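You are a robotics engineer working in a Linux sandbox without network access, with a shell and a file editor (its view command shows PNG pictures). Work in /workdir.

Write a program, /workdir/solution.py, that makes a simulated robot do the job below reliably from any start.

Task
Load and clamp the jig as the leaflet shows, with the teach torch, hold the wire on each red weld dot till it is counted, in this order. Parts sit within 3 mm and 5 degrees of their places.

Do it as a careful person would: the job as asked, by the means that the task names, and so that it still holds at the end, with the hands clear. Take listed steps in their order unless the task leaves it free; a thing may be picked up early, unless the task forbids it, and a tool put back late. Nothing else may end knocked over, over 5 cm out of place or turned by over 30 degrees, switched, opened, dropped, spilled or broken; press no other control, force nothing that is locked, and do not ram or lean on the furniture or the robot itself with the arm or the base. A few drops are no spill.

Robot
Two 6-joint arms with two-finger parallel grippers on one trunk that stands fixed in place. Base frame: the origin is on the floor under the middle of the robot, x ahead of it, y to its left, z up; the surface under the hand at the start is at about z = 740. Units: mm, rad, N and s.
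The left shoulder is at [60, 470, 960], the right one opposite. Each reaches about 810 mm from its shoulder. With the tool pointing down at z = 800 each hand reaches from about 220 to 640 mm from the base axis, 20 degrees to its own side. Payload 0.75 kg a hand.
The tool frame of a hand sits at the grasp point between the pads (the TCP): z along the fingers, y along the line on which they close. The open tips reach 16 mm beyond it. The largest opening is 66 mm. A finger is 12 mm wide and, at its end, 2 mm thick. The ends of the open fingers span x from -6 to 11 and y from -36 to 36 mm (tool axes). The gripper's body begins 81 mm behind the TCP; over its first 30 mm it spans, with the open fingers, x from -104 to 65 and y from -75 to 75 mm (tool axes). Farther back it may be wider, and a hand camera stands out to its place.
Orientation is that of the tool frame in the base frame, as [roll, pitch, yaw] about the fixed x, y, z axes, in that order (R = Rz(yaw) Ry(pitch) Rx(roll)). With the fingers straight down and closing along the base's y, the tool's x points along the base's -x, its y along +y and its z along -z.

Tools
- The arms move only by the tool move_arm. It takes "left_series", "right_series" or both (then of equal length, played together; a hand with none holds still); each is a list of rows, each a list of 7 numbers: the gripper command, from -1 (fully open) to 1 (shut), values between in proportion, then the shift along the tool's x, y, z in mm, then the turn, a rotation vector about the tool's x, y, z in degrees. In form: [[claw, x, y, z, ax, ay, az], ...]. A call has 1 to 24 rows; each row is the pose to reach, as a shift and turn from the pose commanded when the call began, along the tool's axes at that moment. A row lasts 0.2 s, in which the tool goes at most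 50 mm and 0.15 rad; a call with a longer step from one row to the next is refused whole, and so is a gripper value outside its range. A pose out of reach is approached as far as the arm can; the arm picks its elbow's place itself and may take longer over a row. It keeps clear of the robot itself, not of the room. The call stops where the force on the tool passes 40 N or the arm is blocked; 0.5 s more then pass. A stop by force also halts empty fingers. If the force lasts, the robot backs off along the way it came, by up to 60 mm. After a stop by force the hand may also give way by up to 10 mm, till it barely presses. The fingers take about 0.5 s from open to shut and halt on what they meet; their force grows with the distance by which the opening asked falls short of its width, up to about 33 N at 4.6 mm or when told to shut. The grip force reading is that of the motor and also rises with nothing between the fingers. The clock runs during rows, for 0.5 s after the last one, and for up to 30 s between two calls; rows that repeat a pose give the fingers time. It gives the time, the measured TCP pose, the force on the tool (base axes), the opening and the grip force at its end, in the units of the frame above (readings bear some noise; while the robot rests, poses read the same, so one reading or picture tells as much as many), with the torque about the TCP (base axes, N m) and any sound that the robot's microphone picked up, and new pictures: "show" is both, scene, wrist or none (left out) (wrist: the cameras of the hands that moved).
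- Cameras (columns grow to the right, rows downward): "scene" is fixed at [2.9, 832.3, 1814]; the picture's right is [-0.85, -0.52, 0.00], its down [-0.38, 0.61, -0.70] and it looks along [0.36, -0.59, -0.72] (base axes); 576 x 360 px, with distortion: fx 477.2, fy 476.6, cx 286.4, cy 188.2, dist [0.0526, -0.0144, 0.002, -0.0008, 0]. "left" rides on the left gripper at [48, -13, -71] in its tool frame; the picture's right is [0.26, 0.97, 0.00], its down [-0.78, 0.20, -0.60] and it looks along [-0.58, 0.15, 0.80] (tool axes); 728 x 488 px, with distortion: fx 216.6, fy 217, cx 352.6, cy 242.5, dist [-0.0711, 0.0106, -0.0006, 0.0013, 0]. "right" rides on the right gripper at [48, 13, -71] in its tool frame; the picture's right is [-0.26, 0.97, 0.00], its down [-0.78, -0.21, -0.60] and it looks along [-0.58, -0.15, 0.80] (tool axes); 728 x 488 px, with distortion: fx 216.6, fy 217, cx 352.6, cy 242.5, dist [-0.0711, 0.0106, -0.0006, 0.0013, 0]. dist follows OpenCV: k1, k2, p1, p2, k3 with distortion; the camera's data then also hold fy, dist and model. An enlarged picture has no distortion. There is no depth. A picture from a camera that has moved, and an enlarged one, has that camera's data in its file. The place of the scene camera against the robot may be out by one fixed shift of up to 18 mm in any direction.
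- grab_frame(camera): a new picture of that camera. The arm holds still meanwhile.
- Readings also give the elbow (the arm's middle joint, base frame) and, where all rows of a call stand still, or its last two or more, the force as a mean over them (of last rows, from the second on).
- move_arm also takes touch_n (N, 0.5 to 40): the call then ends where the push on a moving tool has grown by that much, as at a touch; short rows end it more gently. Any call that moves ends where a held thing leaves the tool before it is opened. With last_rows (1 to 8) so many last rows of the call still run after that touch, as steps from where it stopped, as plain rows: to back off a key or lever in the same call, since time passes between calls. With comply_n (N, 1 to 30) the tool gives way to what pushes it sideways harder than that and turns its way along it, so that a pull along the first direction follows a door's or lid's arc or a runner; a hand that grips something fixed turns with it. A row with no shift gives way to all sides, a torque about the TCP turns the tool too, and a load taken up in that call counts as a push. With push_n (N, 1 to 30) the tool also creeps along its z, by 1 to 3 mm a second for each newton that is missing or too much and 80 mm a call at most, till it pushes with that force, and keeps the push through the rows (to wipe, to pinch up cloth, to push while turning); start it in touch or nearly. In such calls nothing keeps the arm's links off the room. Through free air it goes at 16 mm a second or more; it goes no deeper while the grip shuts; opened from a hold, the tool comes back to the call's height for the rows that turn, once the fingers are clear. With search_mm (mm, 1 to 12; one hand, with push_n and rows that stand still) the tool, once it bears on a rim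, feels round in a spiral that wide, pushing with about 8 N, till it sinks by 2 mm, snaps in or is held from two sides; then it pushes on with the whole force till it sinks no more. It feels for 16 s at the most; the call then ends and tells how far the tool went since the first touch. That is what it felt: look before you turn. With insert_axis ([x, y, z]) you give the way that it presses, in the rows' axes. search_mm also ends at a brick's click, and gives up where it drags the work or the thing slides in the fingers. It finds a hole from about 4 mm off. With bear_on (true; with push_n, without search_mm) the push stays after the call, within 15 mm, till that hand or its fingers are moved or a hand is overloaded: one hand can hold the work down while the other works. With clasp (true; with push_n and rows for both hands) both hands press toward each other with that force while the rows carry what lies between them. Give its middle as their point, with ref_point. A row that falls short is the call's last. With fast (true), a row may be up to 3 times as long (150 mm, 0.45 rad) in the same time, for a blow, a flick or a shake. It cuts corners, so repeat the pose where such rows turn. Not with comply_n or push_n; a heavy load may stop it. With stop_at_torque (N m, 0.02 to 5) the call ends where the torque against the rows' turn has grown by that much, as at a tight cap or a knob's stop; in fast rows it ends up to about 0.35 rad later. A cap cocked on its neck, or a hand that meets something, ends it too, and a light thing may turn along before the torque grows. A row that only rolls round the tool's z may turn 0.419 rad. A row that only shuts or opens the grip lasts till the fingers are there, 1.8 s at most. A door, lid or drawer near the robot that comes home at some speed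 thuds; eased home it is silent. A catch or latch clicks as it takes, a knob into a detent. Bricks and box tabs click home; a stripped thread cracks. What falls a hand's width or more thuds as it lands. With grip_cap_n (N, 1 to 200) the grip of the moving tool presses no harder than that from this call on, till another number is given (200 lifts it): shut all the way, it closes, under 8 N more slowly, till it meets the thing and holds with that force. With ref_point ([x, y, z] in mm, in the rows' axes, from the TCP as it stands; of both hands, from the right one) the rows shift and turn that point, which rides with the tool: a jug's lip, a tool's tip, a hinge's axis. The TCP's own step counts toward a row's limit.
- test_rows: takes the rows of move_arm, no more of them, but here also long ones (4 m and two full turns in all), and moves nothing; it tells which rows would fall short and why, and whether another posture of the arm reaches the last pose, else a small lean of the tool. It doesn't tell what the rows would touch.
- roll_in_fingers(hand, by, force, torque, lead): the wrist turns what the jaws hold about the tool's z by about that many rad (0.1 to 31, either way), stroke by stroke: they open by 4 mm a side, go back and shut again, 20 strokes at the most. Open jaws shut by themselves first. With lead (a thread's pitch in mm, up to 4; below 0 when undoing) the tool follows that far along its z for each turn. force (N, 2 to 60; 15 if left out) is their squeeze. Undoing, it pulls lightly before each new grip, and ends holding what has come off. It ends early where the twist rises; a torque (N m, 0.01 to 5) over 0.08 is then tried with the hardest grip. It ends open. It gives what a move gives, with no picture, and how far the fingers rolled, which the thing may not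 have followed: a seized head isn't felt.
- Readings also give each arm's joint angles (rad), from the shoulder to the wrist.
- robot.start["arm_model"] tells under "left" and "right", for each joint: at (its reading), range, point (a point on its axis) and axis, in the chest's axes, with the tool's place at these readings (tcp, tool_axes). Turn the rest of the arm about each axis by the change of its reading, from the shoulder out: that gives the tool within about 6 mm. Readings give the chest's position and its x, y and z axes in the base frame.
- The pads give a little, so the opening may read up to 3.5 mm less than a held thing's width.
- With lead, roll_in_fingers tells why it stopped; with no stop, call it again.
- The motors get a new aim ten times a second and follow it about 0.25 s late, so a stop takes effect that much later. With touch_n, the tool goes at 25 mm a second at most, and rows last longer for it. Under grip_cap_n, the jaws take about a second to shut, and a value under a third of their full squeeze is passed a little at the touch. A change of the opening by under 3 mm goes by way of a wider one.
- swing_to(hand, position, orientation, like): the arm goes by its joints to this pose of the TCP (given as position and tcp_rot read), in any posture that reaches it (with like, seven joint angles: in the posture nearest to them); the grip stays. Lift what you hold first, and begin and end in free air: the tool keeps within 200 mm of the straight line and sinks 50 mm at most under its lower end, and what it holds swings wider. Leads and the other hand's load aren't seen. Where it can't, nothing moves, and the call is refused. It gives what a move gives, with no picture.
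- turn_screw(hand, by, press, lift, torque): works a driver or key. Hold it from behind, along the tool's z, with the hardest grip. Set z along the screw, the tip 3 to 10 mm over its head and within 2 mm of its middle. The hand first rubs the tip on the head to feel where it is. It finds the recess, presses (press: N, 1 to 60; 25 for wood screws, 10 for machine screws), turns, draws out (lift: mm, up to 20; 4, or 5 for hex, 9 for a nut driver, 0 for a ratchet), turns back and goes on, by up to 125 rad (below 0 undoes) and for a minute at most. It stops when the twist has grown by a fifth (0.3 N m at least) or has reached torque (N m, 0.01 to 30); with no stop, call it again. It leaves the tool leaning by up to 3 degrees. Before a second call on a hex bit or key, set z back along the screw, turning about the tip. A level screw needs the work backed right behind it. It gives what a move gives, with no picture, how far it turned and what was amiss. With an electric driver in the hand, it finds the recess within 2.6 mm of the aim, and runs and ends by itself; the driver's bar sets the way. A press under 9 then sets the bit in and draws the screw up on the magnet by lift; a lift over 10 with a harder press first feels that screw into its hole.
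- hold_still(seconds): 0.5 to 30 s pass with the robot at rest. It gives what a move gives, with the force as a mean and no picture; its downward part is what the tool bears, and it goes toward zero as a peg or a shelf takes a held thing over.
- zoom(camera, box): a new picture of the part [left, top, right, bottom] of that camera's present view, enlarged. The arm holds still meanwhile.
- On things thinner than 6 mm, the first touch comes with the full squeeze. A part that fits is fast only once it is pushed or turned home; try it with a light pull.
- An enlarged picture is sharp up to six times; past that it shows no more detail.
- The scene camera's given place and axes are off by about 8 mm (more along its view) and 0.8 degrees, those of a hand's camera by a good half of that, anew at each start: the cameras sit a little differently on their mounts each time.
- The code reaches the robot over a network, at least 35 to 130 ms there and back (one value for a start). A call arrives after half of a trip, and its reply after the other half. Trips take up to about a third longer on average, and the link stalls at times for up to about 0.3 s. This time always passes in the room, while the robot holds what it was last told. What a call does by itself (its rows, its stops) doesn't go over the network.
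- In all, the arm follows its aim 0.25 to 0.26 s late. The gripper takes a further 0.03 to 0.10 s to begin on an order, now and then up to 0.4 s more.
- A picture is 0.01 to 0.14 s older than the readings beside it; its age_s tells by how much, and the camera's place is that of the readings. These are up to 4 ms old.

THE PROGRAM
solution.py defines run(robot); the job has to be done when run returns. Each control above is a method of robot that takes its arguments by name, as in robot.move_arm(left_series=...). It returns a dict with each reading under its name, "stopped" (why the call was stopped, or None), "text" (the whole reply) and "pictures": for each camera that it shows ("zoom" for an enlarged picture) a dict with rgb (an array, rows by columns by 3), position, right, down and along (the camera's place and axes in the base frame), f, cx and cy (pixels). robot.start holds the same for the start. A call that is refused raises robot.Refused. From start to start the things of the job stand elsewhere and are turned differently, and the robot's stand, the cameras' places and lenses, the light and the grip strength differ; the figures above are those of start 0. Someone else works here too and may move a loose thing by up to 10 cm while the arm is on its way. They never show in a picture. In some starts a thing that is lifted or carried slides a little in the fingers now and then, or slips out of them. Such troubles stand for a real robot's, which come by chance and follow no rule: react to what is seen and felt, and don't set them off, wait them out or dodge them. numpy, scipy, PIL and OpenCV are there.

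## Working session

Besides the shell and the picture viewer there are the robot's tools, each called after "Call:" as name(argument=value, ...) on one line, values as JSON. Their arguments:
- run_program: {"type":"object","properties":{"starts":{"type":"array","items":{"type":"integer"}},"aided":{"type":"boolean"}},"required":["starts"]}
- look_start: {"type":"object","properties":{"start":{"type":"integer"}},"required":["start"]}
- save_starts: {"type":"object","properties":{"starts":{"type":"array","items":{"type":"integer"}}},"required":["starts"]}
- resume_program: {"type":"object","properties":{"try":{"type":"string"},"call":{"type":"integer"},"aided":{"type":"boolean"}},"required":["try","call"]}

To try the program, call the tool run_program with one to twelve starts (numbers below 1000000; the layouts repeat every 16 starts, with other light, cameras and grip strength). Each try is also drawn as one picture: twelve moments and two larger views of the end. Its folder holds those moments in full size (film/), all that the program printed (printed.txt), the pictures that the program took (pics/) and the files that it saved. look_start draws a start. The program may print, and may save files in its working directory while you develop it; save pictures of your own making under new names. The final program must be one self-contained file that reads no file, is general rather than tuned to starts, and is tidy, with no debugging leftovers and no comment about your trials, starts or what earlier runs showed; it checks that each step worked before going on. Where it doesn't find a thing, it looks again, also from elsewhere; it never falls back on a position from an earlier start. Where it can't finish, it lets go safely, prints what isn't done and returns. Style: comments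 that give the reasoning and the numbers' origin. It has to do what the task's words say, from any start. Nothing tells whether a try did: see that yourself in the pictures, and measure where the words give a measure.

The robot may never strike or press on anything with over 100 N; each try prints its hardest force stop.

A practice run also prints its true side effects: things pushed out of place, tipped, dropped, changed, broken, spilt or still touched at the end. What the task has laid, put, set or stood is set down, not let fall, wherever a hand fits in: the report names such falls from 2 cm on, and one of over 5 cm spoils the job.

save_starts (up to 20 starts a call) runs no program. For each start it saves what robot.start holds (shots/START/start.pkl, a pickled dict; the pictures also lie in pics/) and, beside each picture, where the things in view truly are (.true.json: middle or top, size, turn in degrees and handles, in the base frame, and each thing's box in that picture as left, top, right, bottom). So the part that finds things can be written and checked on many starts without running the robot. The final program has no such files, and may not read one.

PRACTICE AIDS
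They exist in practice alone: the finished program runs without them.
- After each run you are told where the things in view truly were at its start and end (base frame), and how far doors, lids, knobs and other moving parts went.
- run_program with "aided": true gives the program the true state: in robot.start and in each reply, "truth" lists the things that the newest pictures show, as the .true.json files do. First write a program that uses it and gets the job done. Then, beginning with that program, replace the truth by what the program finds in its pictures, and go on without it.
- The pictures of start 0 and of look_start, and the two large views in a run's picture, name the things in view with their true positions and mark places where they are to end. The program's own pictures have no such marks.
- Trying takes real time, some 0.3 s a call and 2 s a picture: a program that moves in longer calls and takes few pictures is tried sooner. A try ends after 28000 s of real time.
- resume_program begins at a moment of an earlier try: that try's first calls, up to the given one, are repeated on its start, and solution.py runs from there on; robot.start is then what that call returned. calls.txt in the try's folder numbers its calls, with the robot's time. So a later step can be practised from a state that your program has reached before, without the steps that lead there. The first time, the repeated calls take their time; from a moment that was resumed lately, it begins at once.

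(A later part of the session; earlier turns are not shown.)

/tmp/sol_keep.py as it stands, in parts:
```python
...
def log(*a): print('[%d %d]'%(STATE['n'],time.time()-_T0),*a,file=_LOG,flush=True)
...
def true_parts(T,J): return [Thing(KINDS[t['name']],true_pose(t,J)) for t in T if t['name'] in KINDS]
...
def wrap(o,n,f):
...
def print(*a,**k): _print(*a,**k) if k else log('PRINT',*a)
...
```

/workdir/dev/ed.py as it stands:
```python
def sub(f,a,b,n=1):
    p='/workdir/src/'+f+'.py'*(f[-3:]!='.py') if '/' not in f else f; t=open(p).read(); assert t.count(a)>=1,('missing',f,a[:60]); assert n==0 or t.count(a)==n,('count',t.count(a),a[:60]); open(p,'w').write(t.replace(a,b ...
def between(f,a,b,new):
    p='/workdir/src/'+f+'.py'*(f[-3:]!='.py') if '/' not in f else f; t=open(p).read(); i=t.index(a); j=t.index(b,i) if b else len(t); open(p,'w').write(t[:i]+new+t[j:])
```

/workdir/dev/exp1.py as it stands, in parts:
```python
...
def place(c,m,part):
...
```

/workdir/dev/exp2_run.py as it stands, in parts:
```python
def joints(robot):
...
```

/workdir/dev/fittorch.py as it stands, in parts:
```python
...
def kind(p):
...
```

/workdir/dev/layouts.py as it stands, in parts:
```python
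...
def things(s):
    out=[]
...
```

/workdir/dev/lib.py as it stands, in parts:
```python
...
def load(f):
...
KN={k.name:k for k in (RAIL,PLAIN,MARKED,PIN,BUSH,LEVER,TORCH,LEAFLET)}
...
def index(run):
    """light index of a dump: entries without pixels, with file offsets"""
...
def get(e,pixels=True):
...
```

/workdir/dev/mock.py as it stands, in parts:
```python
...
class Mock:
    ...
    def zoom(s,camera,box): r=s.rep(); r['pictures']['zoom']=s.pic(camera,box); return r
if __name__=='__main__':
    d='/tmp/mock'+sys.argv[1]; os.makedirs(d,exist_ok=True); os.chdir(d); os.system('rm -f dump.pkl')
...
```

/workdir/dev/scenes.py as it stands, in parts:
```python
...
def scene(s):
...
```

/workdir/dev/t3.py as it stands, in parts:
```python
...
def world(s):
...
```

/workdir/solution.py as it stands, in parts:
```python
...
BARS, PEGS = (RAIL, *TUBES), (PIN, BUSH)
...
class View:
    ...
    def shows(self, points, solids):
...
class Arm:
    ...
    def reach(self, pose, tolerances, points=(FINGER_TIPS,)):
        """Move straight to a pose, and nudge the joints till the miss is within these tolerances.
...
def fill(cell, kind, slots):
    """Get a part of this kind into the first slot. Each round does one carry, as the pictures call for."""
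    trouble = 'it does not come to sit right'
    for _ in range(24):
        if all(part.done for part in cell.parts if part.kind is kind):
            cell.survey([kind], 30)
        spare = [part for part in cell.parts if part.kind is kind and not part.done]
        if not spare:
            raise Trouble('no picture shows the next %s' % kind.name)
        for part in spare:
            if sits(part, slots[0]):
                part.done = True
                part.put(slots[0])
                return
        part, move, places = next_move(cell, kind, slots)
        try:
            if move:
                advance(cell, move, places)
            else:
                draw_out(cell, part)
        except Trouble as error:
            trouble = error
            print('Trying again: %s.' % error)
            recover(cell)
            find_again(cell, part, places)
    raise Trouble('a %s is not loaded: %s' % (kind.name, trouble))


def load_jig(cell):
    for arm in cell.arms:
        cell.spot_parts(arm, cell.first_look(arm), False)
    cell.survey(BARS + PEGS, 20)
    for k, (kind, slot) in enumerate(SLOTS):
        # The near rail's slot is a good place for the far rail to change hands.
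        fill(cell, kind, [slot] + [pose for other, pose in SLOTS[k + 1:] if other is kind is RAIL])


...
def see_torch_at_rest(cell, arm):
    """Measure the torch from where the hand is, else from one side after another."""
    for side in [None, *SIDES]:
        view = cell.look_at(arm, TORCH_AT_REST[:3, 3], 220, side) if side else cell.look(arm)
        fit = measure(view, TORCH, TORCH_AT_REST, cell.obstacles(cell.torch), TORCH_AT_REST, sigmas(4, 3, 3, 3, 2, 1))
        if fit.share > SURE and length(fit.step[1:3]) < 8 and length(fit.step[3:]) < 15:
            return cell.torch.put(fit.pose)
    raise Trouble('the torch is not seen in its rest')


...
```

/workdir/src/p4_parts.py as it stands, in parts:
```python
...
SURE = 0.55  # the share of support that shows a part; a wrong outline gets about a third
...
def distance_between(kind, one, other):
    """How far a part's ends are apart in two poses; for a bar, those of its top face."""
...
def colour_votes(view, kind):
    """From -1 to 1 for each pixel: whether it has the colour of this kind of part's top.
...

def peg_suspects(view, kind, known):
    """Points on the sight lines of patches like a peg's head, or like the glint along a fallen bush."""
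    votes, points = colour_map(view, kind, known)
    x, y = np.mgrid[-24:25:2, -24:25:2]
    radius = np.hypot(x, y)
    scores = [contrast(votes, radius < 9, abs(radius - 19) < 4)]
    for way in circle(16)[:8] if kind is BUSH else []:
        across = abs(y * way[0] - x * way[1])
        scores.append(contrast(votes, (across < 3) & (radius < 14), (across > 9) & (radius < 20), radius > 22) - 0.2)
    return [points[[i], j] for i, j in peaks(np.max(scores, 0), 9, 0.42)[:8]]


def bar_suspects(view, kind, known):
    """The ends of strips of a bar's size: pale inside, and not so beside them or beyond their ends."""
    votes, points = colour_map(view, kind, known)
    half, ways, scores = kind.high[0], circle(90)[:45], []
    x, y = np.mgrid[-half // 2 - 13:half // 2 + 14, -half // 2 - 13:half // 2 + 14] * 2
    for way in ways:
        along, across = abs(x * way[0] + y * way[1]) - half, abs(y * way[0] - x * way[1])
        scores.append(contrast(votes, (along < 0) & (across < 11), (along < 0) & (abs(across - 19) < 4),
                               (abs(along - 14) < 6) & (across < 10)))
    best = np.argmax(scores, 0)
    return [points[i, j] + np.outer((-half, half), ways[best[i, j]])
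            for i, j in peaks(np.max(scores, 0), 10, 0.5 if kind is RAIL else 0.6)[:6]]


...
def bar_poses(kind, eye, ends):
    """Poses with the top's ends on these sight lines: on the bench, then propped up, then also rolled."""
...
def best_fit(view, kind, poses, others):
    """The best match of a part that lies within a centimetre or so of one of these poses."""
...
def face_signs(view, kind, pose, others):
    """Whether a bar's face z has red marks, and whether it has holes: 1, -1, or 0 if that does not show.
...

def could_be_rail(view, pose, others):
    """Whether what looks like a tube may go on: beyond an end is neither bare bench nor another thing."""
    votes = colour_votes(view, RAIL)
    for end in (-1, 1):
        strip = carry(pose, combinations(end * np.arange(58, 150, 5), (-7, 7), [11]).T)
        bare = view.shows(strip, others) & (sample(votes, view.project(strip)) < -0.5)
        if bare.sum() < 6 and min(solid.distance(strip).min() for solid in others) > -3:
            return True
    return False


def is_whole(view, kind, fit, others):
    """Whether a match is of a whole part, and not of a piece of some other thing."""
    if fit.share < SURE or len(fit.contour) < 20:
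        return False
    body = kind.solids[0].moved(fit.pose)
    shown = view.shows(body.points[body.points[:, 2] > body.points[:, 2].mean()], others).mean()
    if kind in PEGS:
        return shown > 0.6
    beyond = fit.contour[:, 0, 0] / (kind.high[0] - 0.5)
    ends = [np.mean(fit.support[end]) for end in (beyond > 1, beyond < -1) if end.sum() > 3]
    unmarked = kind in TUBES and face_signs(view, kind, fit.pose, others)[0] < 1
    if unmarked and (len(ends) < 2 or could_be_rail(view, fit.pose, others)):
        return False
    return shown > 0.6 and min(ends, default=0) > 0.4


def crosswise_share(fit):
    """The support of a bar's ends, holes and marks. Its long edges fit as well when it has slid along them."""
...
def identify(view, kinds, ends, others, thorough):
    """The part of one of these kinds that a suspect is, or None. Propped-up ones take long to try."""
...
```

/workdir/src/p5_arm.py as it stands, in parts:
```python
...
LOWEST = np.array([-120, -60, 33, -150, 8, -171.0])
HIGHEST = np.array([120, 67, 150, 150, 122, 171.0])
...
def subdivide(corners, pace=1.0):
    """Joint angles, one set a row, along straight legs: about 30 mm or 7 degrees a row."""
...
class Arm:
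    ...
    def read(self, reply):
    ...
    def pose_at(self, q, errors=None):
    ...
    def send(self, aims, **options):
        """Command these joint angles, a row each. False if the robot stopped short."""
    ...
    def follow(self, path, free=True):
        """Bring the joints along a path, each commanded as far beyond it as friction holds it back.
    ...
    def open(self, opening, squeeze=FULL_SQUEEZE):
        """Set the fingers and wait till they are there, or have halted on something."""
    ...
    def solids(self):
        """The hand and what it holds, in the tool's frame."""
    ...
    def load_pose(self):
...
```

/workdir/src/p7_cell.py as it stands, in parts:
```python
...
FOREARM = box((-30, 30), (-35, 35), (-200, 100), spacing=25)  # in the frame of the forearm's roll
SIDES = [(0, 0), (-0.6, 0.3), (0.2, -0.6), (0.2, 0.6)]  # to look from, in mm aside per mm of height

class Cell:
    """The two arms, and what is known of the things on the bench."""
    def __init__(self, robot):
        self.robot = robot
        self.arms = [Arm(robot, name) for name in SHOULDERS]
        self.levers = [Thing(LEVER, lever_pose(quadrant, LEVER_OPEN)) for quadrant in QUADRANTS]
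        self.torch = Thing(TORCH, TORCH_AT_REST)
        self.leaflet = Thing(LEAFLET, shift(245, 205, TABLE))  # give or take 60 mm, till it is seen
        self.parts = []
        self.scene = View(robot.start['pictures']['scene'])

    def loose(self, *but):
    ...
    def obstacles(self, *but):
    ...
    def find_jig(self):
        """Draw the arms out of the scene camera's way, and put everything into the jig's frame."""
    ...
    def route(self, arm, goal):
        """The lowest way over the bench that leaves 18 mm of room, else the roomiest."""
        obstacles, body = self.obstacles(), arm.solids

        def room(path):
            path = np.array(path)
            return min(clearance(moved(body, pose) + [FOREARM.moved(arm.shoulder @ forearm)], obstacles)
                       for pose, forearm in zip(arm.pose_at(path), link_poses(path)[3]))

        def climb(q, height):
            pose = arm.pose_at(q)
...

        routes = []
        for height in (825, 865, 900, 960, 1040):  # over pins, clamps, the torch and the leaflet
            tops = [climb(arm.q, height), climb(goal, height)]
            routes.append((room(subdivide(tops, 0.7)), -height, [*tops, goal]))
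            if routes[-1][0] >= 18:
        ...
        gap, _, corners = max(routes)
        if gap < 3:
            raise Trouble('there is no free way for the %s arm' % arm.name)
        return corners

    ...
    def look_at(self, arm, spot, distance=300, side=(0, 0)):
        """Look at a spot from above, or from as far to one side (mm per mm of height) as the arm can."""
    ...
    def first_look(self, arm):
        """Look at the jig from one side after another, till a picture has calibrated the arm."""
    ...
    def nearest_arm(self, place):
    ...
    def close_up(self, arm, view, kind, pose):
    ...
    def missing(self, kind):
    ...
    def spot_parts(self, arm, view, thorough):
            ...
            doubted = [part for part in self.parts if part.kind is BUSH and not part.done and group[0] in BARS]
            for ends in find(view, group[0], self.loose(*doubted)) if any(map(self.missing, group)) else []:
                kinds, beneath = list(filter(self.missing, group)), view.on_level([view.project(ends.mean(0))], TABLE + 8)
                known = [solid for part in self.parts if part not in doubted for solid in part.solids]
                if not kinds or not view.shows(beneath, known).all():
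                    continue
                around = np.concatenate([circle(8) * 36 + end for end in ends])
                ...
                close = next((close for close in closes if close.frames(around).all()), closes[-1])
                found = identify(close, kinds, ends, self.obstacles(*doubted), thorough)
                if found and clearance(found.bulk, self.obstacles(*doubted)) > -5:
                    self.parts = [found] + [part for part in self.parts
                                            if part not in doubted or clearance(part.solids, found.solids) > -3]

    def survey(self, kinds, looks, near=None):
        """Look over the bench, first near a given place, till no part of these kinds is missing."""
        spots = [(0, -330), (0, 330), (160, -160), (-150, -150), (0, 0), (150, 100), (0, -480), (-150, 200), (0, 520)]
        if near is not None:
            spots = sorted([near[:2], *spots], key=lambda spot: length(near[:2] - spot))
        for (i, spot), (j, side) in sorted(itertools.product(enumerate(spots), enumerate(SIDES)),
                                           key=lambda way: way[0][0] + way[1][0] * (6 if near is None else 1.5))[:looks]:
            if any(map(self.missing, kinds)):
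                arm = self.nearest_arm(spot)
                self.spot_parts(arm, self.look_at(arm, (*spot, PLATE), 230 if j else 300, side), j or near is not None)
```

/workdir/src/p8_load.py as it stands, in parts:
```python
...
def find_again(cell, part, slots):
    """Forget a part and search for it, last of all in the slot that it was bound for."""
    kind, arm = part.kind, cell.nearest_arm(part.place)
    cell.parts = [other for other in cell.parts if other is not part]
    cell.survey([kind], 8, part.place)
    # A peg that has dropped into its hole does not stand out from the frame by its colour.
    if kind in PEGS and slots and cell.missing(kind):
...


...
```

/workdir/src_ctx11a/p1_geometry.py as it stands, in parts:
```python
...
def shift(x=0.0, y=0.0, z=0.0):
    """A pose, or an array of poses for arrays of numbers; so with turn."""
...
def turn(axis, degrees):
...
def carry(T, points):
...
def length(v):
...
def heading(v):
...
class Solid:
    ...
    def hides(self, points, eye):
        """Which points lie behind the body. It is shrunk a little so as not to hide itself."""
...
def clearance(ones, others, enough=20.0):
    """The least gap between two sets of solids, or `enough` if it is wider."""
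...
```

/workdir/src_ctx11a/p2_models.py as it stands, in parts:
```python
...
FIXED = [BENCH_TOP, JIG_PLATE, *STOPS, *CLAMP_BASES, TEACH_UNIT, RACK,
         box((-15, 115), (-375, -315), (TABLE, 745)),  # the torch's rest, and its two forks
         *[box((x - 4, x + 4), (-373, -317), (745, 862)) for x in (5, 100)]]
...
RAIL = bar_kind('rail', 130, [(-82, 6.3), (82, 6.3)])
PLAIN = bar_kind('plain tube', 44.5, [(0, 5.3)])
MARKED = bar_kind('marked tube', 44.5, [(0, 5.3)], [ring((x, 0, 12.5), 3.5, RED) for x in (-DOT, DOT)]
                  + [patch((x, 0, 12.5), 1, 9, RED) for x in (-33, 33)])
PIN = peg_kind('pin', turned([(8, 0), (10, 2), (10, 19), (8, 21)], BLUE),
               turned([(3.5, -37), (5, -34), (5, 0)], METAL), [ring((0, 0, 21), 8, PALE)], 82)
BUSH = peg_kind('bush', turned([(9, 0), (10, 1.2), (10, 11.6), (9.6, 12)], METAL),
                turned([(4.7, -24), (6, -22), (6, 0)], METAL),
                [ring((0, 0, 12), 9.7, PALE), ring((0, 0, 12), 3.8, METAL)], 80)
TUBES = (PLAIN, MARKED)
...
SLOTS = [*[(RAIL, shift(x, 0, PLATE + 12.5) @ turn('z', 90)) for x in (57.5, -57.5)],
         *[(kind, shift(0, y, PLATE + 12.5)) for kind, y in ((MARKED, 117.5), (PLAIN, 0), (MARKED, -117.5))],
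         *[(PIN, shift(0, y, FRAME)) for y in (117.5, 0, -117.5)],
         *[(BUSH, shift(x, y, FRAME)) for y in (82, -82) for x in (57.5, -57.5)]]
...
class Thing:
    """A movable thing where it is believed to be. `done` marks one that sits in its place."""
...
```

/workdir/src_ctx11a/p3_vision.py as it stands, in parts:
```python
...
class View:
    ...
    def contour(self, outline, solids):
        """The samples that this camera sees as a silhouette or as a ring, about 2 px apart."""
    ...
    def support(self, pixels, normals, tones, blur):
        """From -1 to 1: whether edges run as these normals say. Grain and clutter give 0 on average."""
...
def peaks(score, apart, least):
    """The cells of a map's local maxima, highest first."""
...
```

```bash
cd /workdir/dev; export OMP_NUM_THREADS=1 OPENBLAS_NUM_THREADS=1; cat > e.py <<'E'
from ed import *
sub('p7_cell',"""                if not kinds or not view.shows(beneath, known).all():
""","""                if not kinds or any(solid.hides(beneath, view.eye).any() for solid in known):
""")
sub('p7_cell',"""        spots = [(0, -330), (0, 330), (160, -160), (-150, -150), (0, 0), (150, 100), (0, -480), (-150, 200), (0, 520)]
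        if near is not None:
            spots = sorted([near[:2], *spots], key=lambda spot: length(near[:2] - spot))
""","""        spots = SPOTS if near is None else sorted([near[:2], *SPOTS], key=lambda spot: length(near[:2] - spot))
""")
sub('p7_cell',"""                arm = self.nearest_arm(spot)
""","""                # The fingers hide half of a picture, so no second look is taken from just the same place.
                spot = spot + self.chance.uniform(-60, 60, 2) * (j > 0)
                arm = self.nearest_arm(spot)
""")
sub('p7_cell',"""SIDES = [""","""# The spots to look at, which cover the bench as far as the arms reach.
SPOTS = [(0, -330), (0, 330), (160, -160), (-150, -150), (0, 0), (150, 100),
         (0, -480), (-150, 200), (-140, 450), (0, 520), (-150, -420), (130, 400)]
SIDES = [""")
sub('p7_cell',"""        self.parts = []
""","""        self.parts, self.chance = [], np.random.default_rng(0)
""")
sub('p8_load',"cell.survey([kind], 30)","cell.survey([kind], len(SPOTS) * len(SIDES))")
sub('p8_load',"cell.survey(BARS + PEGS, 20)","cell.survey(BARS + PEGS, 24)")
E
python e.py; grep -n -A14 "def survey" ../src/p7_cell.py; grep -n -A7 "def hides" ../src/p1_geometry.py; ./build full; sed -i 's/for side in \[None, \*SIDES\]:/for side in SIDES[1:]:/' ../solution.py; (python mock.py 12 LCT >/tmp/m12.txt 2>&1 & sleep 8; ./build full; python mock.py 7 LCT 4 9 >/tmp/m7.txt 2>&1; wait); for k in 12 7; do tail -2 /tmp/m$k.txt; ./lg /tmp/mock$k | grep "spot\|TORCH\|PRINT\|END\|Error" | cut -c1-200; done; ./build
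```

```text
177:    def survey(self, kinds, looks, near=None):
178-        """Look over the bench, first near a given place, till no part of these kinds is missing."""
179-        spots = SPOTS if near is None else sorted([near[:2], *SPOTS], key=lambda spot: length(near[:2] - spot))
180-        for (i, spot), (j, side) in sorted(itertools.product(enumerate(spots), enumerate(SIDES)),
181-                                           key=lambda way: way[0][0] + way[1][0] * (6 if near is None else 1.5))[:looks]:
182-            if any(map(self.missing, kinds)):
183-                # The fingers hide half of a picture, so no second look is taken from just the same place.
184-                spot = spot + self.chance.uniform(-60, 60, 2) * (j > 0)
185-                arm = self.nearest_arm(spot)
186-                self.spot_parts(arm, self.look_at(arm, (*spot, PLATE), 230 if j else 300, side), j or near is not None)
130:    def hides(self, points, eye):
131-        """Which points lie behind the body. It is shrunk a little so as not to hide itself."""
132-        rate = (points - eye) @ self.planes[:, :3].T + 1e-9
133-        cross = -(self.planes @ (*eye, 1) + 0.25) / rate
134-        return np.where(rate < 0, cross, 0).max(1, initial=0) < np.where(rate > 0, cross, 1).min(1, initial=1)
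135-
136-
137-def moved(solids, T):
end [0, 0, 0, 0, 0, 0, 0, 0, 0, 0, 0, 0] 1242
17 spot left c(0.71 1.8) zooms 8 bu[-20 -66] bu[131 -133] bu[29 -80] ma[97 291] ra[-38 209]
28 spot right c(0.73 1.5) zooms 5 pi[-172 -203] pi[-129 -268] pi[-154 -160]
40 spot left c(0.53 0.3) zooms 4 ma[-53 298]
58 spot left c(0.69 1.1) zooms 3
71 spot left c(- 0.0) zooms 2 pl[41 414]
80 spot left c(0.73 0.7) zooms 1 ra[-115 466]
91 spot right c(0.65 0.1) zooms 1 bu[-88 77]
629 TORCH [5.4 0 11.4 0 -173 0] [(-74.0, 24.0), (-86.0, 27.0), (-116.0, 30.0), (-104.0, 24.0)]
633 TORCH seen c(0.60 0.1) 0.88 [.2 -.1 -.2 0 0 0] 
838 PRINT Stopped: only 0 dots are counted.
849 TORCH seen c(0.59 0.1) 0.88 [-.1 0 -2.8 .4 .1 -.1] 
850 PRINT Not done: teaching the weld dots.
850 END 1242.199999999997 [83 3] 263 709 MB
end [0, 115, 226, 499, 248, 178, 140, 187, 104, 212, 198, 91] 770
18 spot left c(0.78 1.8) zooms 9 bu[-9 -35] bu[-135 -127] pi[-184 -164] pi[140 7] ma[-165 423] pl[-28 468] ra[42 221] ra[-4 326]
25 spot right c(0.67 1.1) zooms 2 pi[130 -294] ma[-179 27]
33 spot left c(0.66 2.5) zooms 2 bu[77 -37] bu[205 -217]
101 PRINT Trying again: the rail slipped out of the fingers.
106 spot left c(0.68 0.3) zooms 1 ra[-58 0]
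127 PRINT Trying again: there is no free way for the left arm.
317 PRINT Stopped: no picture shows the next rail.
320 PRINT Not done: loading the jig, shutting the clamps, teaching the weld dots.
320 END 770.0999999999998 [14] 120 753 MB
```

```bash
cd /workdir/dev; export OMP_NUM_THREADS=1 OPENBLAS_NUM_THREADS=1; ./lg /tmp/mock7 | sed -n 10,24p | cut -c1-200; cat > x.py <<'E'
from lib import *
for nm,n,aim0,q0,aims,q,held,F,pose in pickle.load(open('/tmp/mock7/joints.pkl','rb')):
    if 112<=n<=130: print(nm[0],n,q.round(),held,pose[:3,3].round(),pose[:3,2])
E
python x.py; grep -h "slipped out" ../runs/0{16,17,18,19,20,23}_*/log.txt | cut -c1-100
```

```text
68 MOVE rail [42 221 752] tilt 0 l-20@-60 -> [58 0 768] cost 11
71 exam c(0.69 0.5) 0.95 mv 0.6 
82 grip c(0.60 0.1) 0.95/2 mv 0.5 [57.9 0 797.4] 
86 grip c(0.54 0.0) 0.96/2 mv 0.1 [57.4 -.1 772.5] 
91 seat c(0.61 0.0) 0.96 mv 0.2 
91 MOVE rail [-4 326 752] tilt 0 l-0@0 -> [-58 0 768] cost 1
94 exam c(- 0.0) 0.95 mv 0.6 
101 !! the held thing left the tool 
101 PRINT Trying again: the rail slipped out of the fingers.
106 spot left c(0.68 0.3) zooms 1 ra[-58 0]
106 MOVE rail [-58 0 768] tilt 90 l+90@45 -> [-165 120 870] cost 23
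111 exam c(0.68 0.5) 0.95 mv 0.1 
123 grip c(0.72 0.1) 0.69/2 mv 0.4 [-165.2 119.9 885] 
127 MOVE rail [-165 120 870] tilt 90 l-48@-45 -> [-58 0 768] cost 8
127 PRINT Trying again: there is no free way for the left arm.
l 112 [-29.  27. 104. -67.  45. -70.] None [-58.  59. 869.] [ 0.   -0.74 -0.67]
l 113 [-29.  37. 104. -77.  42. -57.] None [-58.  59. 799.] [-0.   -0.74 -0.67]
l 114 [-29.  40. 104. -81.  41. -52.] None [-58.  59. 774.] [-0.   -0.74 -0.67]
l 115 [-29.  40. 104. -81.  41. -52.] None [-58.  59. 774.] [-0.   -0.74 -0.67]
l 116 [-29.  40. 104. -81.  41. -52.] None [-58.  59. 774.] [-0.   -0.74 -0.67]
l 117 [-29.  33. 104. -74.  43. -60.] rail [-56.  59. 824.] [ 0.01 -0.75 -0.67]
l 120 [-31.  -4. 125. -51.  47.  91.] rail [-165.  125.  959.] [ 0.   -0.67 -0.74]
l 121 [-31.  -3. 127. -54.  45.  94.] rail [-165.  125.  944.] [ 0.   -0.67 -0.74]
l 122 [-31.  -3. 127. -54.  45.  94.] rail [-165.  125.  944.] [ 0.   -0.67 -0.74]
l 124 [-31.  -1. 127. -55.  44.  97.] rail [-165.  125.  935.] [ 0.   -0.67 -0.74]
l 125 [-31.  -0. 128. -57.  43.  99.] rail [-165.  125.  927.] [ 0.   -0.67 -0.74]
l 126 [-31.  -0. 128. -57.  43.  99.] None [-165.  125.  927.] [ 0.   -0.67 -0.74]
l 127 [-31.  -6. 124. -50.  49.  88.] None [-165.  125.  976.] [ 0.01 -0.67 -0.74]
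l 128 [-31.  -6. 124. -50.  49.  88.] None [-165.  125.  976.] [ 0.01 -0.67 -0.74]
l 129 [-31. -11. 118. -44.  56.  79.] None [-166.  126. 1029.] [ 0.01 -0.68 -0.74]
l 130 [-62.   3. 106.  21.  66. 100.] None [-182.  102.  971.] [ 0.34  0.06 -0.94]
[293 1411] PRINT Trying again: the plain tube slipped out of the fingers.
[313 1130] PRINT Trying again: the marked tube slipped out of the fingers.
[167 663] PRINT Trying again: the marked tube slipped out of the fingers.
```

```bash
cd /workdir/dev; export OMP_NUM_THREADS=1 OPENBLAS_NUM_THREADS=1; cat > e.py <<'E'
from ed import *
sub('p7_cell',"""        for height in (825, 865, 900, 960, 1040):  # over pins, clamps, the torch and the leaflet
""","""        for height in (825, 865, 900, 960, 1040, 1110):  # over pins, clamps, torch, leaflet and a rail on end
""")
sub('p7_cell',"""        if gap < 3:
""","""        if gap < 3:
            arm.unreached.append(arm.pose_at(goal))
""")
sub('p8_load',"""    kind, arm = part.kind, cell.nearest_arm(part.place)
    cell.parts = [other""","""    kind, arm = part.kind, cell.nearest_arm(part.place)
    if kind in BARS and abs(part.pose[2, 0]) > 0.9 and part in cell.parts:
        return  # a search would knock a bar on end over; the next close look tells if it still stands
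    cell.parts = [other""")
E
python e.py; ./build full; (python mock.py 7 L 4 9 12 >/tmp/m7.txt 2>&1 & python mock.py 3 L 3 7 10 >/tmp/m3.txt 2>&1; wait); for k in 7 3; do tail -2 /tmp/m$k.txt; ./lg /tmp/mock$k | grep "tilt [1-9]\|TORCH\|PRINT\|END\|Error" | cut -c1-200; done; ./build
```

```text
end [0, 0, 0, 0, 215, 178, 140, 187, 104, 212, 198, 91] 992
101 PRINT Trying again: the rail slipped out of the fingers.
106 MOVE rail [-58 0 768] tilt 90 l+90@45 -> [-165 120 870] cost 23
127 MOVE rail [-165 120 870] tilt 90 l-48@-45 -> [-58 0 768] cost 8
162 PRINT Trying again: the marked tube slipped out of the fingers.
206 MOVE marked tube [4 116 788] tilt 1 l+20@-0 -> [0 118 768] cost 1
233 PRINT Trying again: the plain tube slipped out of the fingers.
238 MOVE plain tube [52 276 752] tilt 90 l+90@0 -> [51 276 784] cost 13
257 MOVE plain tube [51 276 784] tilt 90 l+35@0 -> [0 0 768] cost 4
451 PRINT Stopped: no picture shows the next marked tube.
454 PRINT Not done: loading the jig, shutting the clamps, teaching the weld dots.
454 END 992.2000000000006 [30 1] 141 747 MB
end [0, 115, 253, 456, 487, 261, 196, 80, 223, 125, 222, 109] 823
137 PRINT Trying again: the rail slipped out of the fingers.
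347 PRINT Stopped: no picture shows the next rail.
350 PRINT Not done: loading the jig, shutting the clamps, teaching the weld dots.
350 END 822.8999999999997 [11 1] 115 673 MB
```

```bash
cd /workdir/dev; export OMP_NUM_THREADS=1 OPENBLAS_NUM_THREADS=1; ./lg /tmp/mock7 | cut -c1-220 | grep -v " grip\| seat"; ./lg /tmp/mock3 | tail -22 | cut -c1-200; cat > x.py <<'E'
from t3 import *
for nm,n,aim0,q0,aims,q,held,F,pose in pickle.load(open('/tmp/mock3/joints.pkl','rb')):
    if 135<=n<=138: print(nm[0],n,q.round(),held,pose[:3,3].round(),pose[:3,2],heading(pose[:3,0]))
a,p,o=world(7); print([(t.kind.name,t.place) for t in p if t.kind in BARS])
E
python x.py
```

```text
18 spot left c(0.78 1.8) zooms 9 bu[-9 -35] bu[-135 -127] pi[-184 -164] pi[140 7] ma[-165 423] pl[-28 468] ra[42 221] ra[-4 326]
25 spot right c(0.67 1.1) zooms 2 pi[130 -294] ma[-179 27]
33 spot left c(0.66 2.5) zooms 2 bu[77 -37] bu[205 -217]
33 MOVE bush [77 -37 780] tilt 0 l-42 -> [159 96 764] cost 10
36 exam c(0.55 1.4) 0.82 mv 0.0 
51 MOVE bush [-9 -35 780] tilt 0 l-20 -> [-180 -90 764] cost 7
54 exam c(0.71 0.2) 0.91 mv 0.1 
68 MOVE rail [42 221 752] tilt 0 l-20@-60 -> [58 0 768] cost 11
71 exam c(0.69 0.5) 0.95 mv 0.6 
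91 MOVE rail [-4 326 752] tilt 0 l-0@0 -> [-58 0 768] cost 1
94 exam c(- 0.0) 0.95 mv 0.6 
101 !! the held thing left the tool 
101 PRINT Trying again: the rail slipped out of the fingers.
106 spot left c(0.68 0.3) zooms 1 ra[-58 0]
106 MOVE rail [-58 0 768] tilt 90 l+90@45 -> [-165 120 870] cost 23
111 exam c(0.68 0.5) 0.95 mv 0.1 
127 MOVE rail [-165 120 870] tilt 90 l-48@-45 -> [-58 0 768] cost 8
131 exam c(0.67 0.1) 0.87 mv 0.1 
151 MOVE marked tube [-179 27 752] tilt 0 l-10@-10 -> [0 118 768] cost 2
155 exam c(- 0.0) 0.96 mv 0.3 
162 !! the held thing left the tool 
162 PRINT Trying again: the marked tube slipped out of the fingers.
183 MOVE marked tube [-165 423 752] tilt 0 l+20@0 -> [0 118 768] cost 2
187 exam c(- 0.0) 0.95 mv 0.2 
206 PUT FAILED
206 MOVE marked tube [4 116 788] tilt 1 l+20@-0 -> [0 118 768] cost 1
222 MOVE plain tube [-28 468 752] tilt 0 l+10@0 -> [0 0 768] cost 1
226 exam c(- 0.0) 0.94 mv 0.2 
233 !! the held thing left the tool 
233 PRINT Trying again: the plain tube slipped out of the fingers.
238 spot left c(0.64 0.1) zooms 1 pl[52 276]
238 MOVE plain tube [52 276 752] tilt 90 l+90@0 -> [51 276 784] cost 13
242 exam c(0.67 0.0) 0.94 mv 0.2 
257 MOVE plain tube [51 276 784] tilt 90 l+35@0 -> [0 0 768] cost 4
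261 exam c(- 0.0) 0.89 mv 0.2 
451 PRINT Stopped: no picture shows the next marked tube.
454 PRINT Not done: loading the jig, shutting the clamps, teaching the weld dots.
454 END 992.2000000000006 [30 1] 141 747 MB

142 spot left c(0.63 0.1) zooms 1
147 spot left c(0.59 0.2) zooms 1
152 spot right c(0.68 0.1) zooms 1
157 spot left c(0.52 0.1) zooms 1
161 spot left c(0.59 0.0) zooms 1
164 spot left c(0.57 0.1) zooms 1
168 spot left c(0.62 0.1) zooms 1
172 spot right c(0.63 0.7) zooms 1
176 spot left c(0.59 0.3) zooms 1
185 spot right c(0.68 0.1) zooms 1
219 spot right c(0.62 0.4) zooms 1
222 spot right c(0.54 0.0) zooms 1
228 spot left c(- 0.0) zooms 1
241 spot left c(- 0.0) zooms 1
245 spot left c(- 0.0) zooms 1
268 spot right c(0.60 0.3) zooms 1
293 spot left c(- 0.0) zooms 1
334 spot left c(0.50 0.1) zooms 1
347 PRINT Stopped: no picture shows the next rail.
350 PRINT Not done: loading the jig, shutting the clamps, teaching the weld dots.
350 END 822.8999999999997 [11 1] 115 673 MB

l 135 [ -50.   34.  123.  106.   37. -150.] None [-57. 259. 763.] [ 0.74  0.01 -0.67] -178.9909499380744
l 136 [ -50.   25.  124.   97.   36. -138.] rail [-56. 258. 812.] [ 0.75  0.01 -0.66] -178.47030078160435
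l 137 [-45.  12. 101.  -5.  46.   7.] None [-96. 175. 936.] [ 0.21 -0.3  -0.93] 131.11027923994976
l 138 [-45.  12. 101.  -5.  46.   7.] None [-96. 175. 936.] [ 0.21 -0.3  -0.93] 131.11027923994976
[('rail', array([ 42. , 221. , 752.5])), ('rail', array([ -4. , 326. , 752.5])), ('marked tube', array([-179. ,   27. ,  752.5])), ('plain tube', array([-28. , 468. , 752.5])), ('marked tube', array([-165. ,  423. ,  752.5]))]
```

```bash
cd /workdir/dev; export OMP_NUM_THREADS=1 OPENBLAS_NUM_THREADS=1; sed -n '61,$p' mock.py | cut -c1-250; cat > t_drop.py <<'E'
import sys; sys.argv=sys.argv[:1]+sys.argv[1:]
src=open('/workdir/dev/mock.py').read(); exec(src[:src.index('\nlay')] if '\nlay' in src else src[:src.index("if __name__")])
from lib import *
Z=768.5
CASES=[('slot',MARKED,shift(0,117.5,Z)),('slot plain',PLAIN,shift(0,0,Z)),('slot rolled',MARKED,shift(0,117.5,Z)@turn('x',90)),
 ('on rail',MARKED,shift(30,105,Z+25)@turn('z',25)),('end in',PLAIN,shift(6,0,Z+13)@turn('y',-17)),('end in m',MARKED,shift(6,117.5,Z+13)@turn('y',-17)),
 ('on stops',PLAIN,shift(25,15,Z+13.6)@turn('z',70)),('on plate',PLAIN,shift(0,58,Z)@turn('z',60)),('along rail',MARKED,shift(-55,90,Z+25)@turn('z',80)),('on stops m',MARKED,shift(0,122,Z+13.6)@turn('z',40))]
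m=Mock(3); c=Cell(m); c.find_jig()
for a in c.arms: c.first_look(a)
for name,kind,pose in CASES[int(sys.argv[1])::2]:
    rails=[Thing(k,p) for k,p in SLOTS[:2]]
    for r in rails: r.done=True
    m.parts=[Thing(k,p) for k,p in SLOTS[:2]]+[Thing(kind,pose)]; slot=shift(0,117.5*(kind is MARKED),Z)
    ghost=Thing(kind,shift(z=55)@slot); c.parts=rails+[ghost]
    c.missing=lambda k: k is kind and not any(p.kind is kind for p in c.parts)
    t=time.time(); find_again(c,ghost,[slot]); F=[p for p in c.parts if not p.done]
    print(name,[(p.kind.name,'%.1f'%distance_between(kind,p.pose,pose)) for p in F],round(time.time()-t),flush=True)
E
(python t_drop.py 0 > /tmp/a.txt 2>&1 & python t_drop.py 1 > /tmp/b.txt 2>&1; wait); cat /tmp/a.txt /tmp/b.txt
```

```text
    def swing_to(s,**kw): return s.rep()
    def hold_still(s,seconds): s.t+=seconds; return s.rep()
    def grab_frame(s,camera): return s.rep([camera])
    def zoom(s,camera,box): r=s.rep(); r['pictures']['zoom']=s.pic(camera,box); return r
if __name__=='__main__':
    d='/tmp/mock'+sys.argv[1]; os.makedirs(d,exist_ok=True); os.chdir(d); os.system('rm -f dump.pkl')
    r=Mock(int(sys.argv[1]),[int(x) for x in sys.argv[3:]]); G={'__name__':'sol'}; exec(compile(open('/workdir/solution.py').read(),'/workdir/solution.py','exec'),G)
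    if 'L' not in sys.argv[2] and 'E' not in sys.argv[2]: r.parts=[Thing(k,p) for k,p in M.SLOTS]
    if 'STATE' in G: G['STATE']['mode']=sys.argv[2]
    got=set()
    def rc(c,a):
        if a.name in r.held:
            d=length(M.DOTS-(r.oth[4].pose@M.WIRE)[:3,3])
            if d.min()<3: got.add(d.argmin())
        return len(got)
    G['read_count']=rc
    G['run'](r); print('end',[min(round(M.distance_between(k,t.pose,p)) for t in r.parts if t.kind is k) for k,p in M.SLOTS],round(r.t))
slot [('marked tube', '0.1')] 2
slot rolled [('marked tube', '0.1')] 3
end in [('plain tube', '0.1')] 2
on stops [] 9
along rail [] 6
slot plain [('plain tube', '0.1')] 1
on rail [] 5
end in m [('marked tube', '0.1')] 2
on plate [('plain tube', '0.1')] 1
on stops m [('marked tube', '0.2')] 2
```

```bash
cd /workdir/dev; export OMP_NUM_THREADS=1 OPENBLAS_NUM_THREADS=1; cat > e.py <<'E'
from ed import *
sub('p4_parts','''def peg_suspects(view, kind, known):''','''def peg_suspects(view, kind, known, thorough):''')
sub('p4_parts','''peaks(np.max(scores, 0), 9, 0.42)[:8]]''','''peaks(np.max(scores, 0), 9, 0.38 if thorough else 0.42)[:8]]''')
sub('p4_parts','''def bar_suspects(view, kind, known):
    """The ends of strips of a bar's size: pale inside, and not so beside them or beyond their ends."""
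''','''def bar_suspects(view, kind, known, thorough):
    """The ends of strips of a bar's size: pale inside, and not so beside them or beyond their ends.

    A thorough search also takes half a strip, for a bar that has fallen across known things.
    """
''')
sub('p4_parts','''0.5 if kind is RAIL else 0.6)[:6]]''','''0.38 if thorough else 0.5 if kind is RAIL else 0.6)[:6]]''')
sub('p7_cell','''find(view, group[0], self.loose(*doubted))''','''find(view, group[0], self.loose(*doubted), thorough)''')
sub('p4_parts','''    return shown > 0.6 and min(ends, default=0) > 0.4
''','''    # An end that lies on or against another bar does not show; the hole and the marks make up for it.
    return shown > 0.6 and (min(ends, default=0) > 0.4 or len(ends) == 2 and crosswise_share(fit) > 0.62)
''')
E
python e.py; cat >> t_drop.py <<'E'
    if not F:
        for side in SIDES[:2]:
            a=c.arms[0]; v=c.look_at(a,pose[:3,3],260,side); S=bar_suspects(v,kind,c.loose(),True); z=c.close_up(a,v,kind,pose); f=best_fit(z,kind,[pose],c.obstacles())
            print('   ',[(s.mean(0)[:2],heading(s[1]-s[0]).round()) for s in S],'%.2f %.2f'%(f.share,crosswise_share(f)),is_whole(z,kind,f,c.obstacles()),could_be_rail(z,f.pose,c.obstacles()))
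E
(python t_drop.py 0 > /tmp/a.txt 2>&1 & python t_drop.py 1 > /tmp/b.txt 2>&1; wait); cat /tmp/a.txt /tmp/b.txt
```

```text
slot [('marked tube', '0.1')] 1
slot rolled [('marked tube', '0.1')] 2
end in [('plain tube', '0.0')] 2
on stops [] 9
    [(array([28.,  6.]), np.float64(72.0))] 0.93 0.84 False True
    [] 0.88 0.69 False True
along rail [('marked tube', '0.2')] 6
slot plain [('plain tube', '0.1')] 1
on rail [('marked tube', '0.1')] 2
end in m [('marked tube', '0.1')] 2
on plate [('plain tube', '0.1')] 1
on stops m [('marked tube', '0.2')] 2
```

```bash
cd /workdir/dev; export OMP_NUM_THREADS=1 OPENBLAS_NUM_THREADS=1; cat > e.py <<'E'
from ed import *
sub('p4_parts','''def could_be_rail(view, pose, others):
    """Whether what looks like a tube may go on: beyond an end is neither bare bench nor another thing."""
    votes = colour_votes(view, RAIL)
    for end in (-1, 1):
        strip = carry(pose, ''','''def could_be_rail(view, part, others):
    """Whether what looks like a bare tube may go on: beyond an end is neither bench nor another thing."""
    votes = colour_votes(view, RAIL)
    for end in (-1, 1) if part.kind in TUBES and face_signs(view, part.kind, part.pose, others)[0] < 1 else ():
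        strip = carry(part.pose, ''')
sub('p4_parts','''    unmarked = kind in TUBES and face_signs(view, kind, fit.pose, others)[0] < 1
    if unmarked and (len(ends) < 2 or could_be_rail(view, fit.pose, others)):
''','''    if kind in TUBES and len(ends) < 2 and face_signs(view, kind, fit.pose, others)[0] < 1:
''')
sub('p7_cell','''                found = identify(close, kinds, ends, self.obstacles(*doubted), thorough)
                if found and clearance(found.bulk, self.obstacles(*doubted)) > -5:
''','''                others = self.obstacles(*doubted)
                found = identify(close, kinds, ends, others, thorough)
                if not found or self.missing(RAIL) and could_be_rail(close, found, others):
                    continue
                if clearance(found.bulk, others) > -5:
''')
E
python e.py; sed -i 's/could_be_rail(z,f.pose,/could_be_rail(z,Thing(kind,f.pose),/' t_drop.py; cat > b_false.py <<'E'
from lib import *
import collections
RUNS=[r.split('/')[-1] for r in sorted(glob.glob('/workdir/runs/019_start*')+glob.glob('/workdir/runs/023_start*'))]
N=collections.Counter(); rng=np.random.default_rng(1); t0=time.time()
for run in RUNS[int(sys.argv[1])::2]:
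    E=[e for e in index(run) if e['tag']in('look_at','examine') and sum(KN[n] in BARS+PEGS for n,p in e['things'])==12]
    for j in rng.permutation(len(E))[:10]:
        d=get(E[j]); v=d['view']; known=[s for n,p in d['things'] for s in Thing(KN[n],p).solids]; N['views']+=1
        for kinds in ([RAIL],[PLAIN],[PIN],[BUSH]):
            f=bar_suspects if kinds[0] in BARS else peg_suspects
            N[kinds[0].name,0]+=len(f(v,kinds[0],known,False))
            for ends in f(v,kinds[0],known,True):
                N[kinds[0].name,1]+=1; p=identify(v,kinds,ends,FIXED+known,True)
                if p and clearance(p.bulk,FIXED+known)>-5: print('FALSE',run,d['n'],p.kind.name,p.place,min(length(t.place-p.place) for t in true_parts(d['truth'],d['J'])),flush=True)
print(dict(N),time.time()-t0)
E
(python b_false.py 0 > /tmp/a.txt 2>&1 & python b_false.py 1 > /tmp/b.txt 2>&1; python t_drop.py 0; wait); cat /tmp/a.txt /tmp/b.txt
```

```text
slot [('marked tube', '0.1')] 1
slot rolled [('marked tube', '0.1')] 3
end in [('plain tube', '0.0')] 2
on stops [] 10
    [(array([28.,  6.]), np.float64(72.0))] 0.93 0.84 True True
    [] 0.88 0.69 True True
along rail [('marked tube', '0.2')] 6
{'views': 70, ('rail', 0): 0, ('plain tube', 0): 1, ('pin', 0): 0, ('bush', 0): 23, ('bush', 1): 24, ('plain tube', 1): 5, ('rail', 1): 1} 133.96109914779663
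FALSE 023_start130 275 bush [-156.95 -148.84  771.01] 12.311373695565116
FALSE 023_start151 153 plain tube [-79.31  99.95 799.15] 87.63750050392152
{'views': 70, ('rail', 0): 0, ('plain tube', 0): 2, ('pin', 0): 0, ('bush', 0): 12, ('plain tube', 1): 7, ('bush', 1): 14} 123.8494086265564
```

```bash
cd /workdir/dev; export OMP_NUM_THREADS=1 OPENBLAS_NUM_THREADS=1; cat > e.py <<'E'
from ed import *
sub('p4_parts','''    if kind in TUBES and len(ends) < 2 and face_signs(view, kind, fit.pose, others)[0] < 1:
        return False
    # An end that lies on or against another bar does not show; the hole and the marks make up for it.
    return shown > 0.6 and (min(ends, default=0) > 0.4 or len(ends) == 2 and crosswise_share(fit) > 0.62)
''','''    # An end that lies on or against another bar does not show, but red marks make up for it.
    if kind is MARKED and face_signs(view, kind, fit.pose, others)[0] == 1:
        return shown > 0.6 and crosswise_share(fit) > 0.62
    return shown > 0.6 and len(ends) > (kind in TUBES) and min(ends) > 0.4
''')
E
python e.py; cat >> t_drop.py <<'E'
            for s in S:
                for poses in bar_poses(kind,z.eye,s):
                    f=best_fit(z,kind,poses,c.obstacles()); print('      %.2f %.1f'%(f.share,distance_between(kind,f.pose,pose)),clearance(Thing(kind,pose).bulk,c.obstacles()))
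E
python t_drop.py 0 & python t_drop.py 1; wait
```

```text
slot plain [('plain tube', '0.1')] 1
slot [('marked tube', '0.1')] 1
on rail [('marked tube', '0.1')] 2
slot rolled [('marked tube', '0.1')] 3
end in m [('marked tube', '0.1')] 2
end in [('plain tube', '0.0')] 2
on plate [('plain tube', '0.1')] 1
on stops m [('marked tube', '0.2')] 2
on stops [] 9
    [(array([28.,  6.]), np.float64(72.0))] 0.93 0.84 True True
      0.92 1.0 -6.966054137816116
      0.93 0.2 -6.966054137816116
      0.93 0.3 -6.966054137816116
    [] 0.88 0.69 False True
along rail [('marked tube', '0.2')] 7
```

```bash
cd /workdir/dev; export OMP_NUM_THREADS=1 OPENBLAS_NUM_THREADS=1; cat > x.py <<'E'
from lib import *
import collections
RUNS=[r.split('/')[-1] for r in sorted(glob.glob('/workdir/runs/019_start*')+glob.glob('/workdir/runs/02[03]_start*'))]
N=collections.Counter()
for run in RUNS:
    for e in index(run):
        if e['tag']!='zoom' or e['side']=='scene' or e['n']>80: continue
        T=true_parts(e['truth'],e['J']); v=get(e,False)['view']
        for t in T:
            oth=FIXED+[x for n,p in e['things'] if KN[n] not in BARS+PEGS for x in Thing(KN[n],p).solids]+[x for o in T if o is not t for x in o.solids]
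            if t.kind is MARKED and v.shows(t.solids[0].points[t.solids[0].points[:,2]>755],oth).mean()>.65:
                z=get(e)['view']; f=best_fit(z,MARKED,[t.pose],oth); b=f.contour[:,0,0]/43.5; ends=[np.mean(f.support[k]) for k in (b>1,b<-1) if k.sum()>3]
                N[bool(f.share>SURE and min(ends,default=0)>.4),bool(is_whole(z,MARKED,f,oth))]+=1
print(N)
E
python x.py; cat > drops.py <<'E'
SKIP_LOAD=True
def _travel(old,c,a,goal):
    if 'rng' not in STATE:
        STATE['rng']=np.random.default_rng(int(c.scene.rgb.sum())%100000); STATE['drops']=set(STATE['rng'].integers((2,7,12),(7,12,18))); STATE['carry']=0
    if a.held and a.held is not c.torch:
        STATE['carry']+=1
        if STATE['carry'] in STATE['drops']:
            path=subdivide([a.q]+c.route(a,np.clip(goal,LOWEST,HIGHEST))); a.follow(path[:1+int(len(path)*STATE['rng'].uniform(.2,1))])
            log('DROP',a.held.kind.name,a.load_pose[:3,3].round()); h=a.held; a.held=None; a.open(a.gap+7); a.open(0); a.held=h; a.send([a.aim])
    return old(c,a,goal)
wrap(Cell,'travel',_travel)
def shut_clamps(c): pass
def teach_dots(c): pass
E
./build drops; python mock.py 4 L 2>&1 | tail -3; ./lg /tmp/mock4 | grep "DROP\|PRINT"
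```

```text
Counter({(True, True): 67, (False, False): 2})
end [0, 115, 296, 407, 509, 268, 207, 123, 223, 109, 203, 90] 731
0 DROP rail [-61 280 1002]
0 PRINT Trying again: the rail slipped out of the fingers.
0 PRINT Stopped: no picture shows the next rail.
0 PRINT Not done: loading the jig, shutting the clamps, teaching the weld dots.
```

```bash
cd /workdir/dev; export OMP_NUM_THREADS=1 OPENBLAS_NUM_THREADS=1; cat build; tail -22 ../solution.py | cut -c1-120 | head -14; ./lg /tmp/mock4 | cut -c1-150 | head -30;  cat > x.py <<'E'
from t3 import *
import collections
for run in ('019_start131','019_start133','023_start143','023_start154','023_start160'):
    H=[]; 
    for nm,n,aim0,q0,aims,q,held,F,pose in pickle.load(open(f'/workdir/runs/{run}/joints.pkl','rb')):
        if held and held!='torch': H.append(pose[2,3])
    print(run,np.percentile(H,[50,90,100]))
E
python x.py
```

```text
#!/bin/sh
cd /workdir; if [ -z "$1" ]; then cat src/p*.py > solution.py; else cat src/p*.py dev/harness.py dev/truth.py dev/spy.py dev/$1.py > solution.py; fi
def resumed(robot):
    """Set up as at a start, from a loaded jig."""
    if robot.start['time']<5: return False
    for n,p in (('left',[286.0,250.7,1052.4]),('right',[320.6,-317.9,1099.8])):
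        if robot.start[n+'_position'][2]<950: robot.move_arm(**{n+'_series':[[-1,0,0,-25*k,0,0,0] for k in range(1,5)]})
    for n,p in sorted((('left',[286.0,250.7,1052.4]),('right',[320.6,-317.9,1099.8])),key=lambda a:-robot.start[a[0]+'_p
        robot.swing_to(hand=n,position=p,orientation=[3.14,0,3.14],like=[.7 if n=='left' else .53,-.1,0,1.6,0,1.7,.7 if 
    robot.start=robot.move_arm(left_series=[[-1,0,0,0,0,0,0]]*4,right_series=[[-1,0,0,0,0,0,0]]*4,show='both'); return T
def tt(): return [((np.array(t['centre'])-STATE['J']*(1,1,0)),t['yaw'],t['tilt']) for t in STATE['truth'] if t['name'].e
SKIP_LOAD=True
def _travel(old,c,a,goal):
    if 'rng' not in STATE:
        STATE['rng']=np.random.default_rng(int(c.scene.rgb.sum())%100000); STATE['drops']=set(STATE['rng'].integers((2,7
    if a.held and a.held is not c.torch:
0 MOVE bush [-41 1 780] tilt 0 r-0 -> [-165 90 764] cost 7
0 exam c(0.62 0.6) 0.92 mv 0.1 
0 grip c(0.65 1.7) 0.91/2 mv 2.0 [-163.4 89.2 778.6] 
0 MOVE rail [37 217 752] tilt 0 l+42@45 -> [-58 0 768] cost 20
0 exam c(0.61 3.4) 0.94 mv 0.8 
0 grip c(0.60 0.6) 0.95/2 mv 0.5 [-57.2 -.3 797.4] 
0 grip c(0.58 0.1) 0.95/2 mv 0.1 [-57.5 0 772.5] 
0 seat c(0.65 0.1) 0.95 mv 0.1 
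0 MOVE rail [-58 0 769] tilt 0 r-0@0 -> [58 0 768] cost 5
0 exam c(0.77 0.4) 0.96 mv 0.1 
0 grip c(0.55 0.3) 0.95/2 mv 0.2 [57.5 -.3 797.5] 
0 grip c(0.56 0.1) 0.96/2 mv 0.1 [57.6 0 772.6] 
0 seat c(0.70 0.1) 0.96 mv 0.5 
0 MOVE rail [-7 287 752] tilt 0 l+42@45 -> [-58 0 768] cost 9
0 exam c(0.71 0.3) 0.94 mv 1.1 
0 DROP rail [-61 280 1002]
0 PRINT Trying again: the rail slipped out of the fingers.
0 PRINT Stopped: no picture shows the next rail.
0 PRINT Not done: loading the jig, shutting the clamps, teaching the weld dots.

019_start131 [813.03 845.27 876.78]
019_start133 [814.3  842.24 869.62]
023_start143 [810.64 843.41 878.74]
023_start154 [815.29 852.56 878.8 ]
023_start160 [813.41 848.13 876.73]
```

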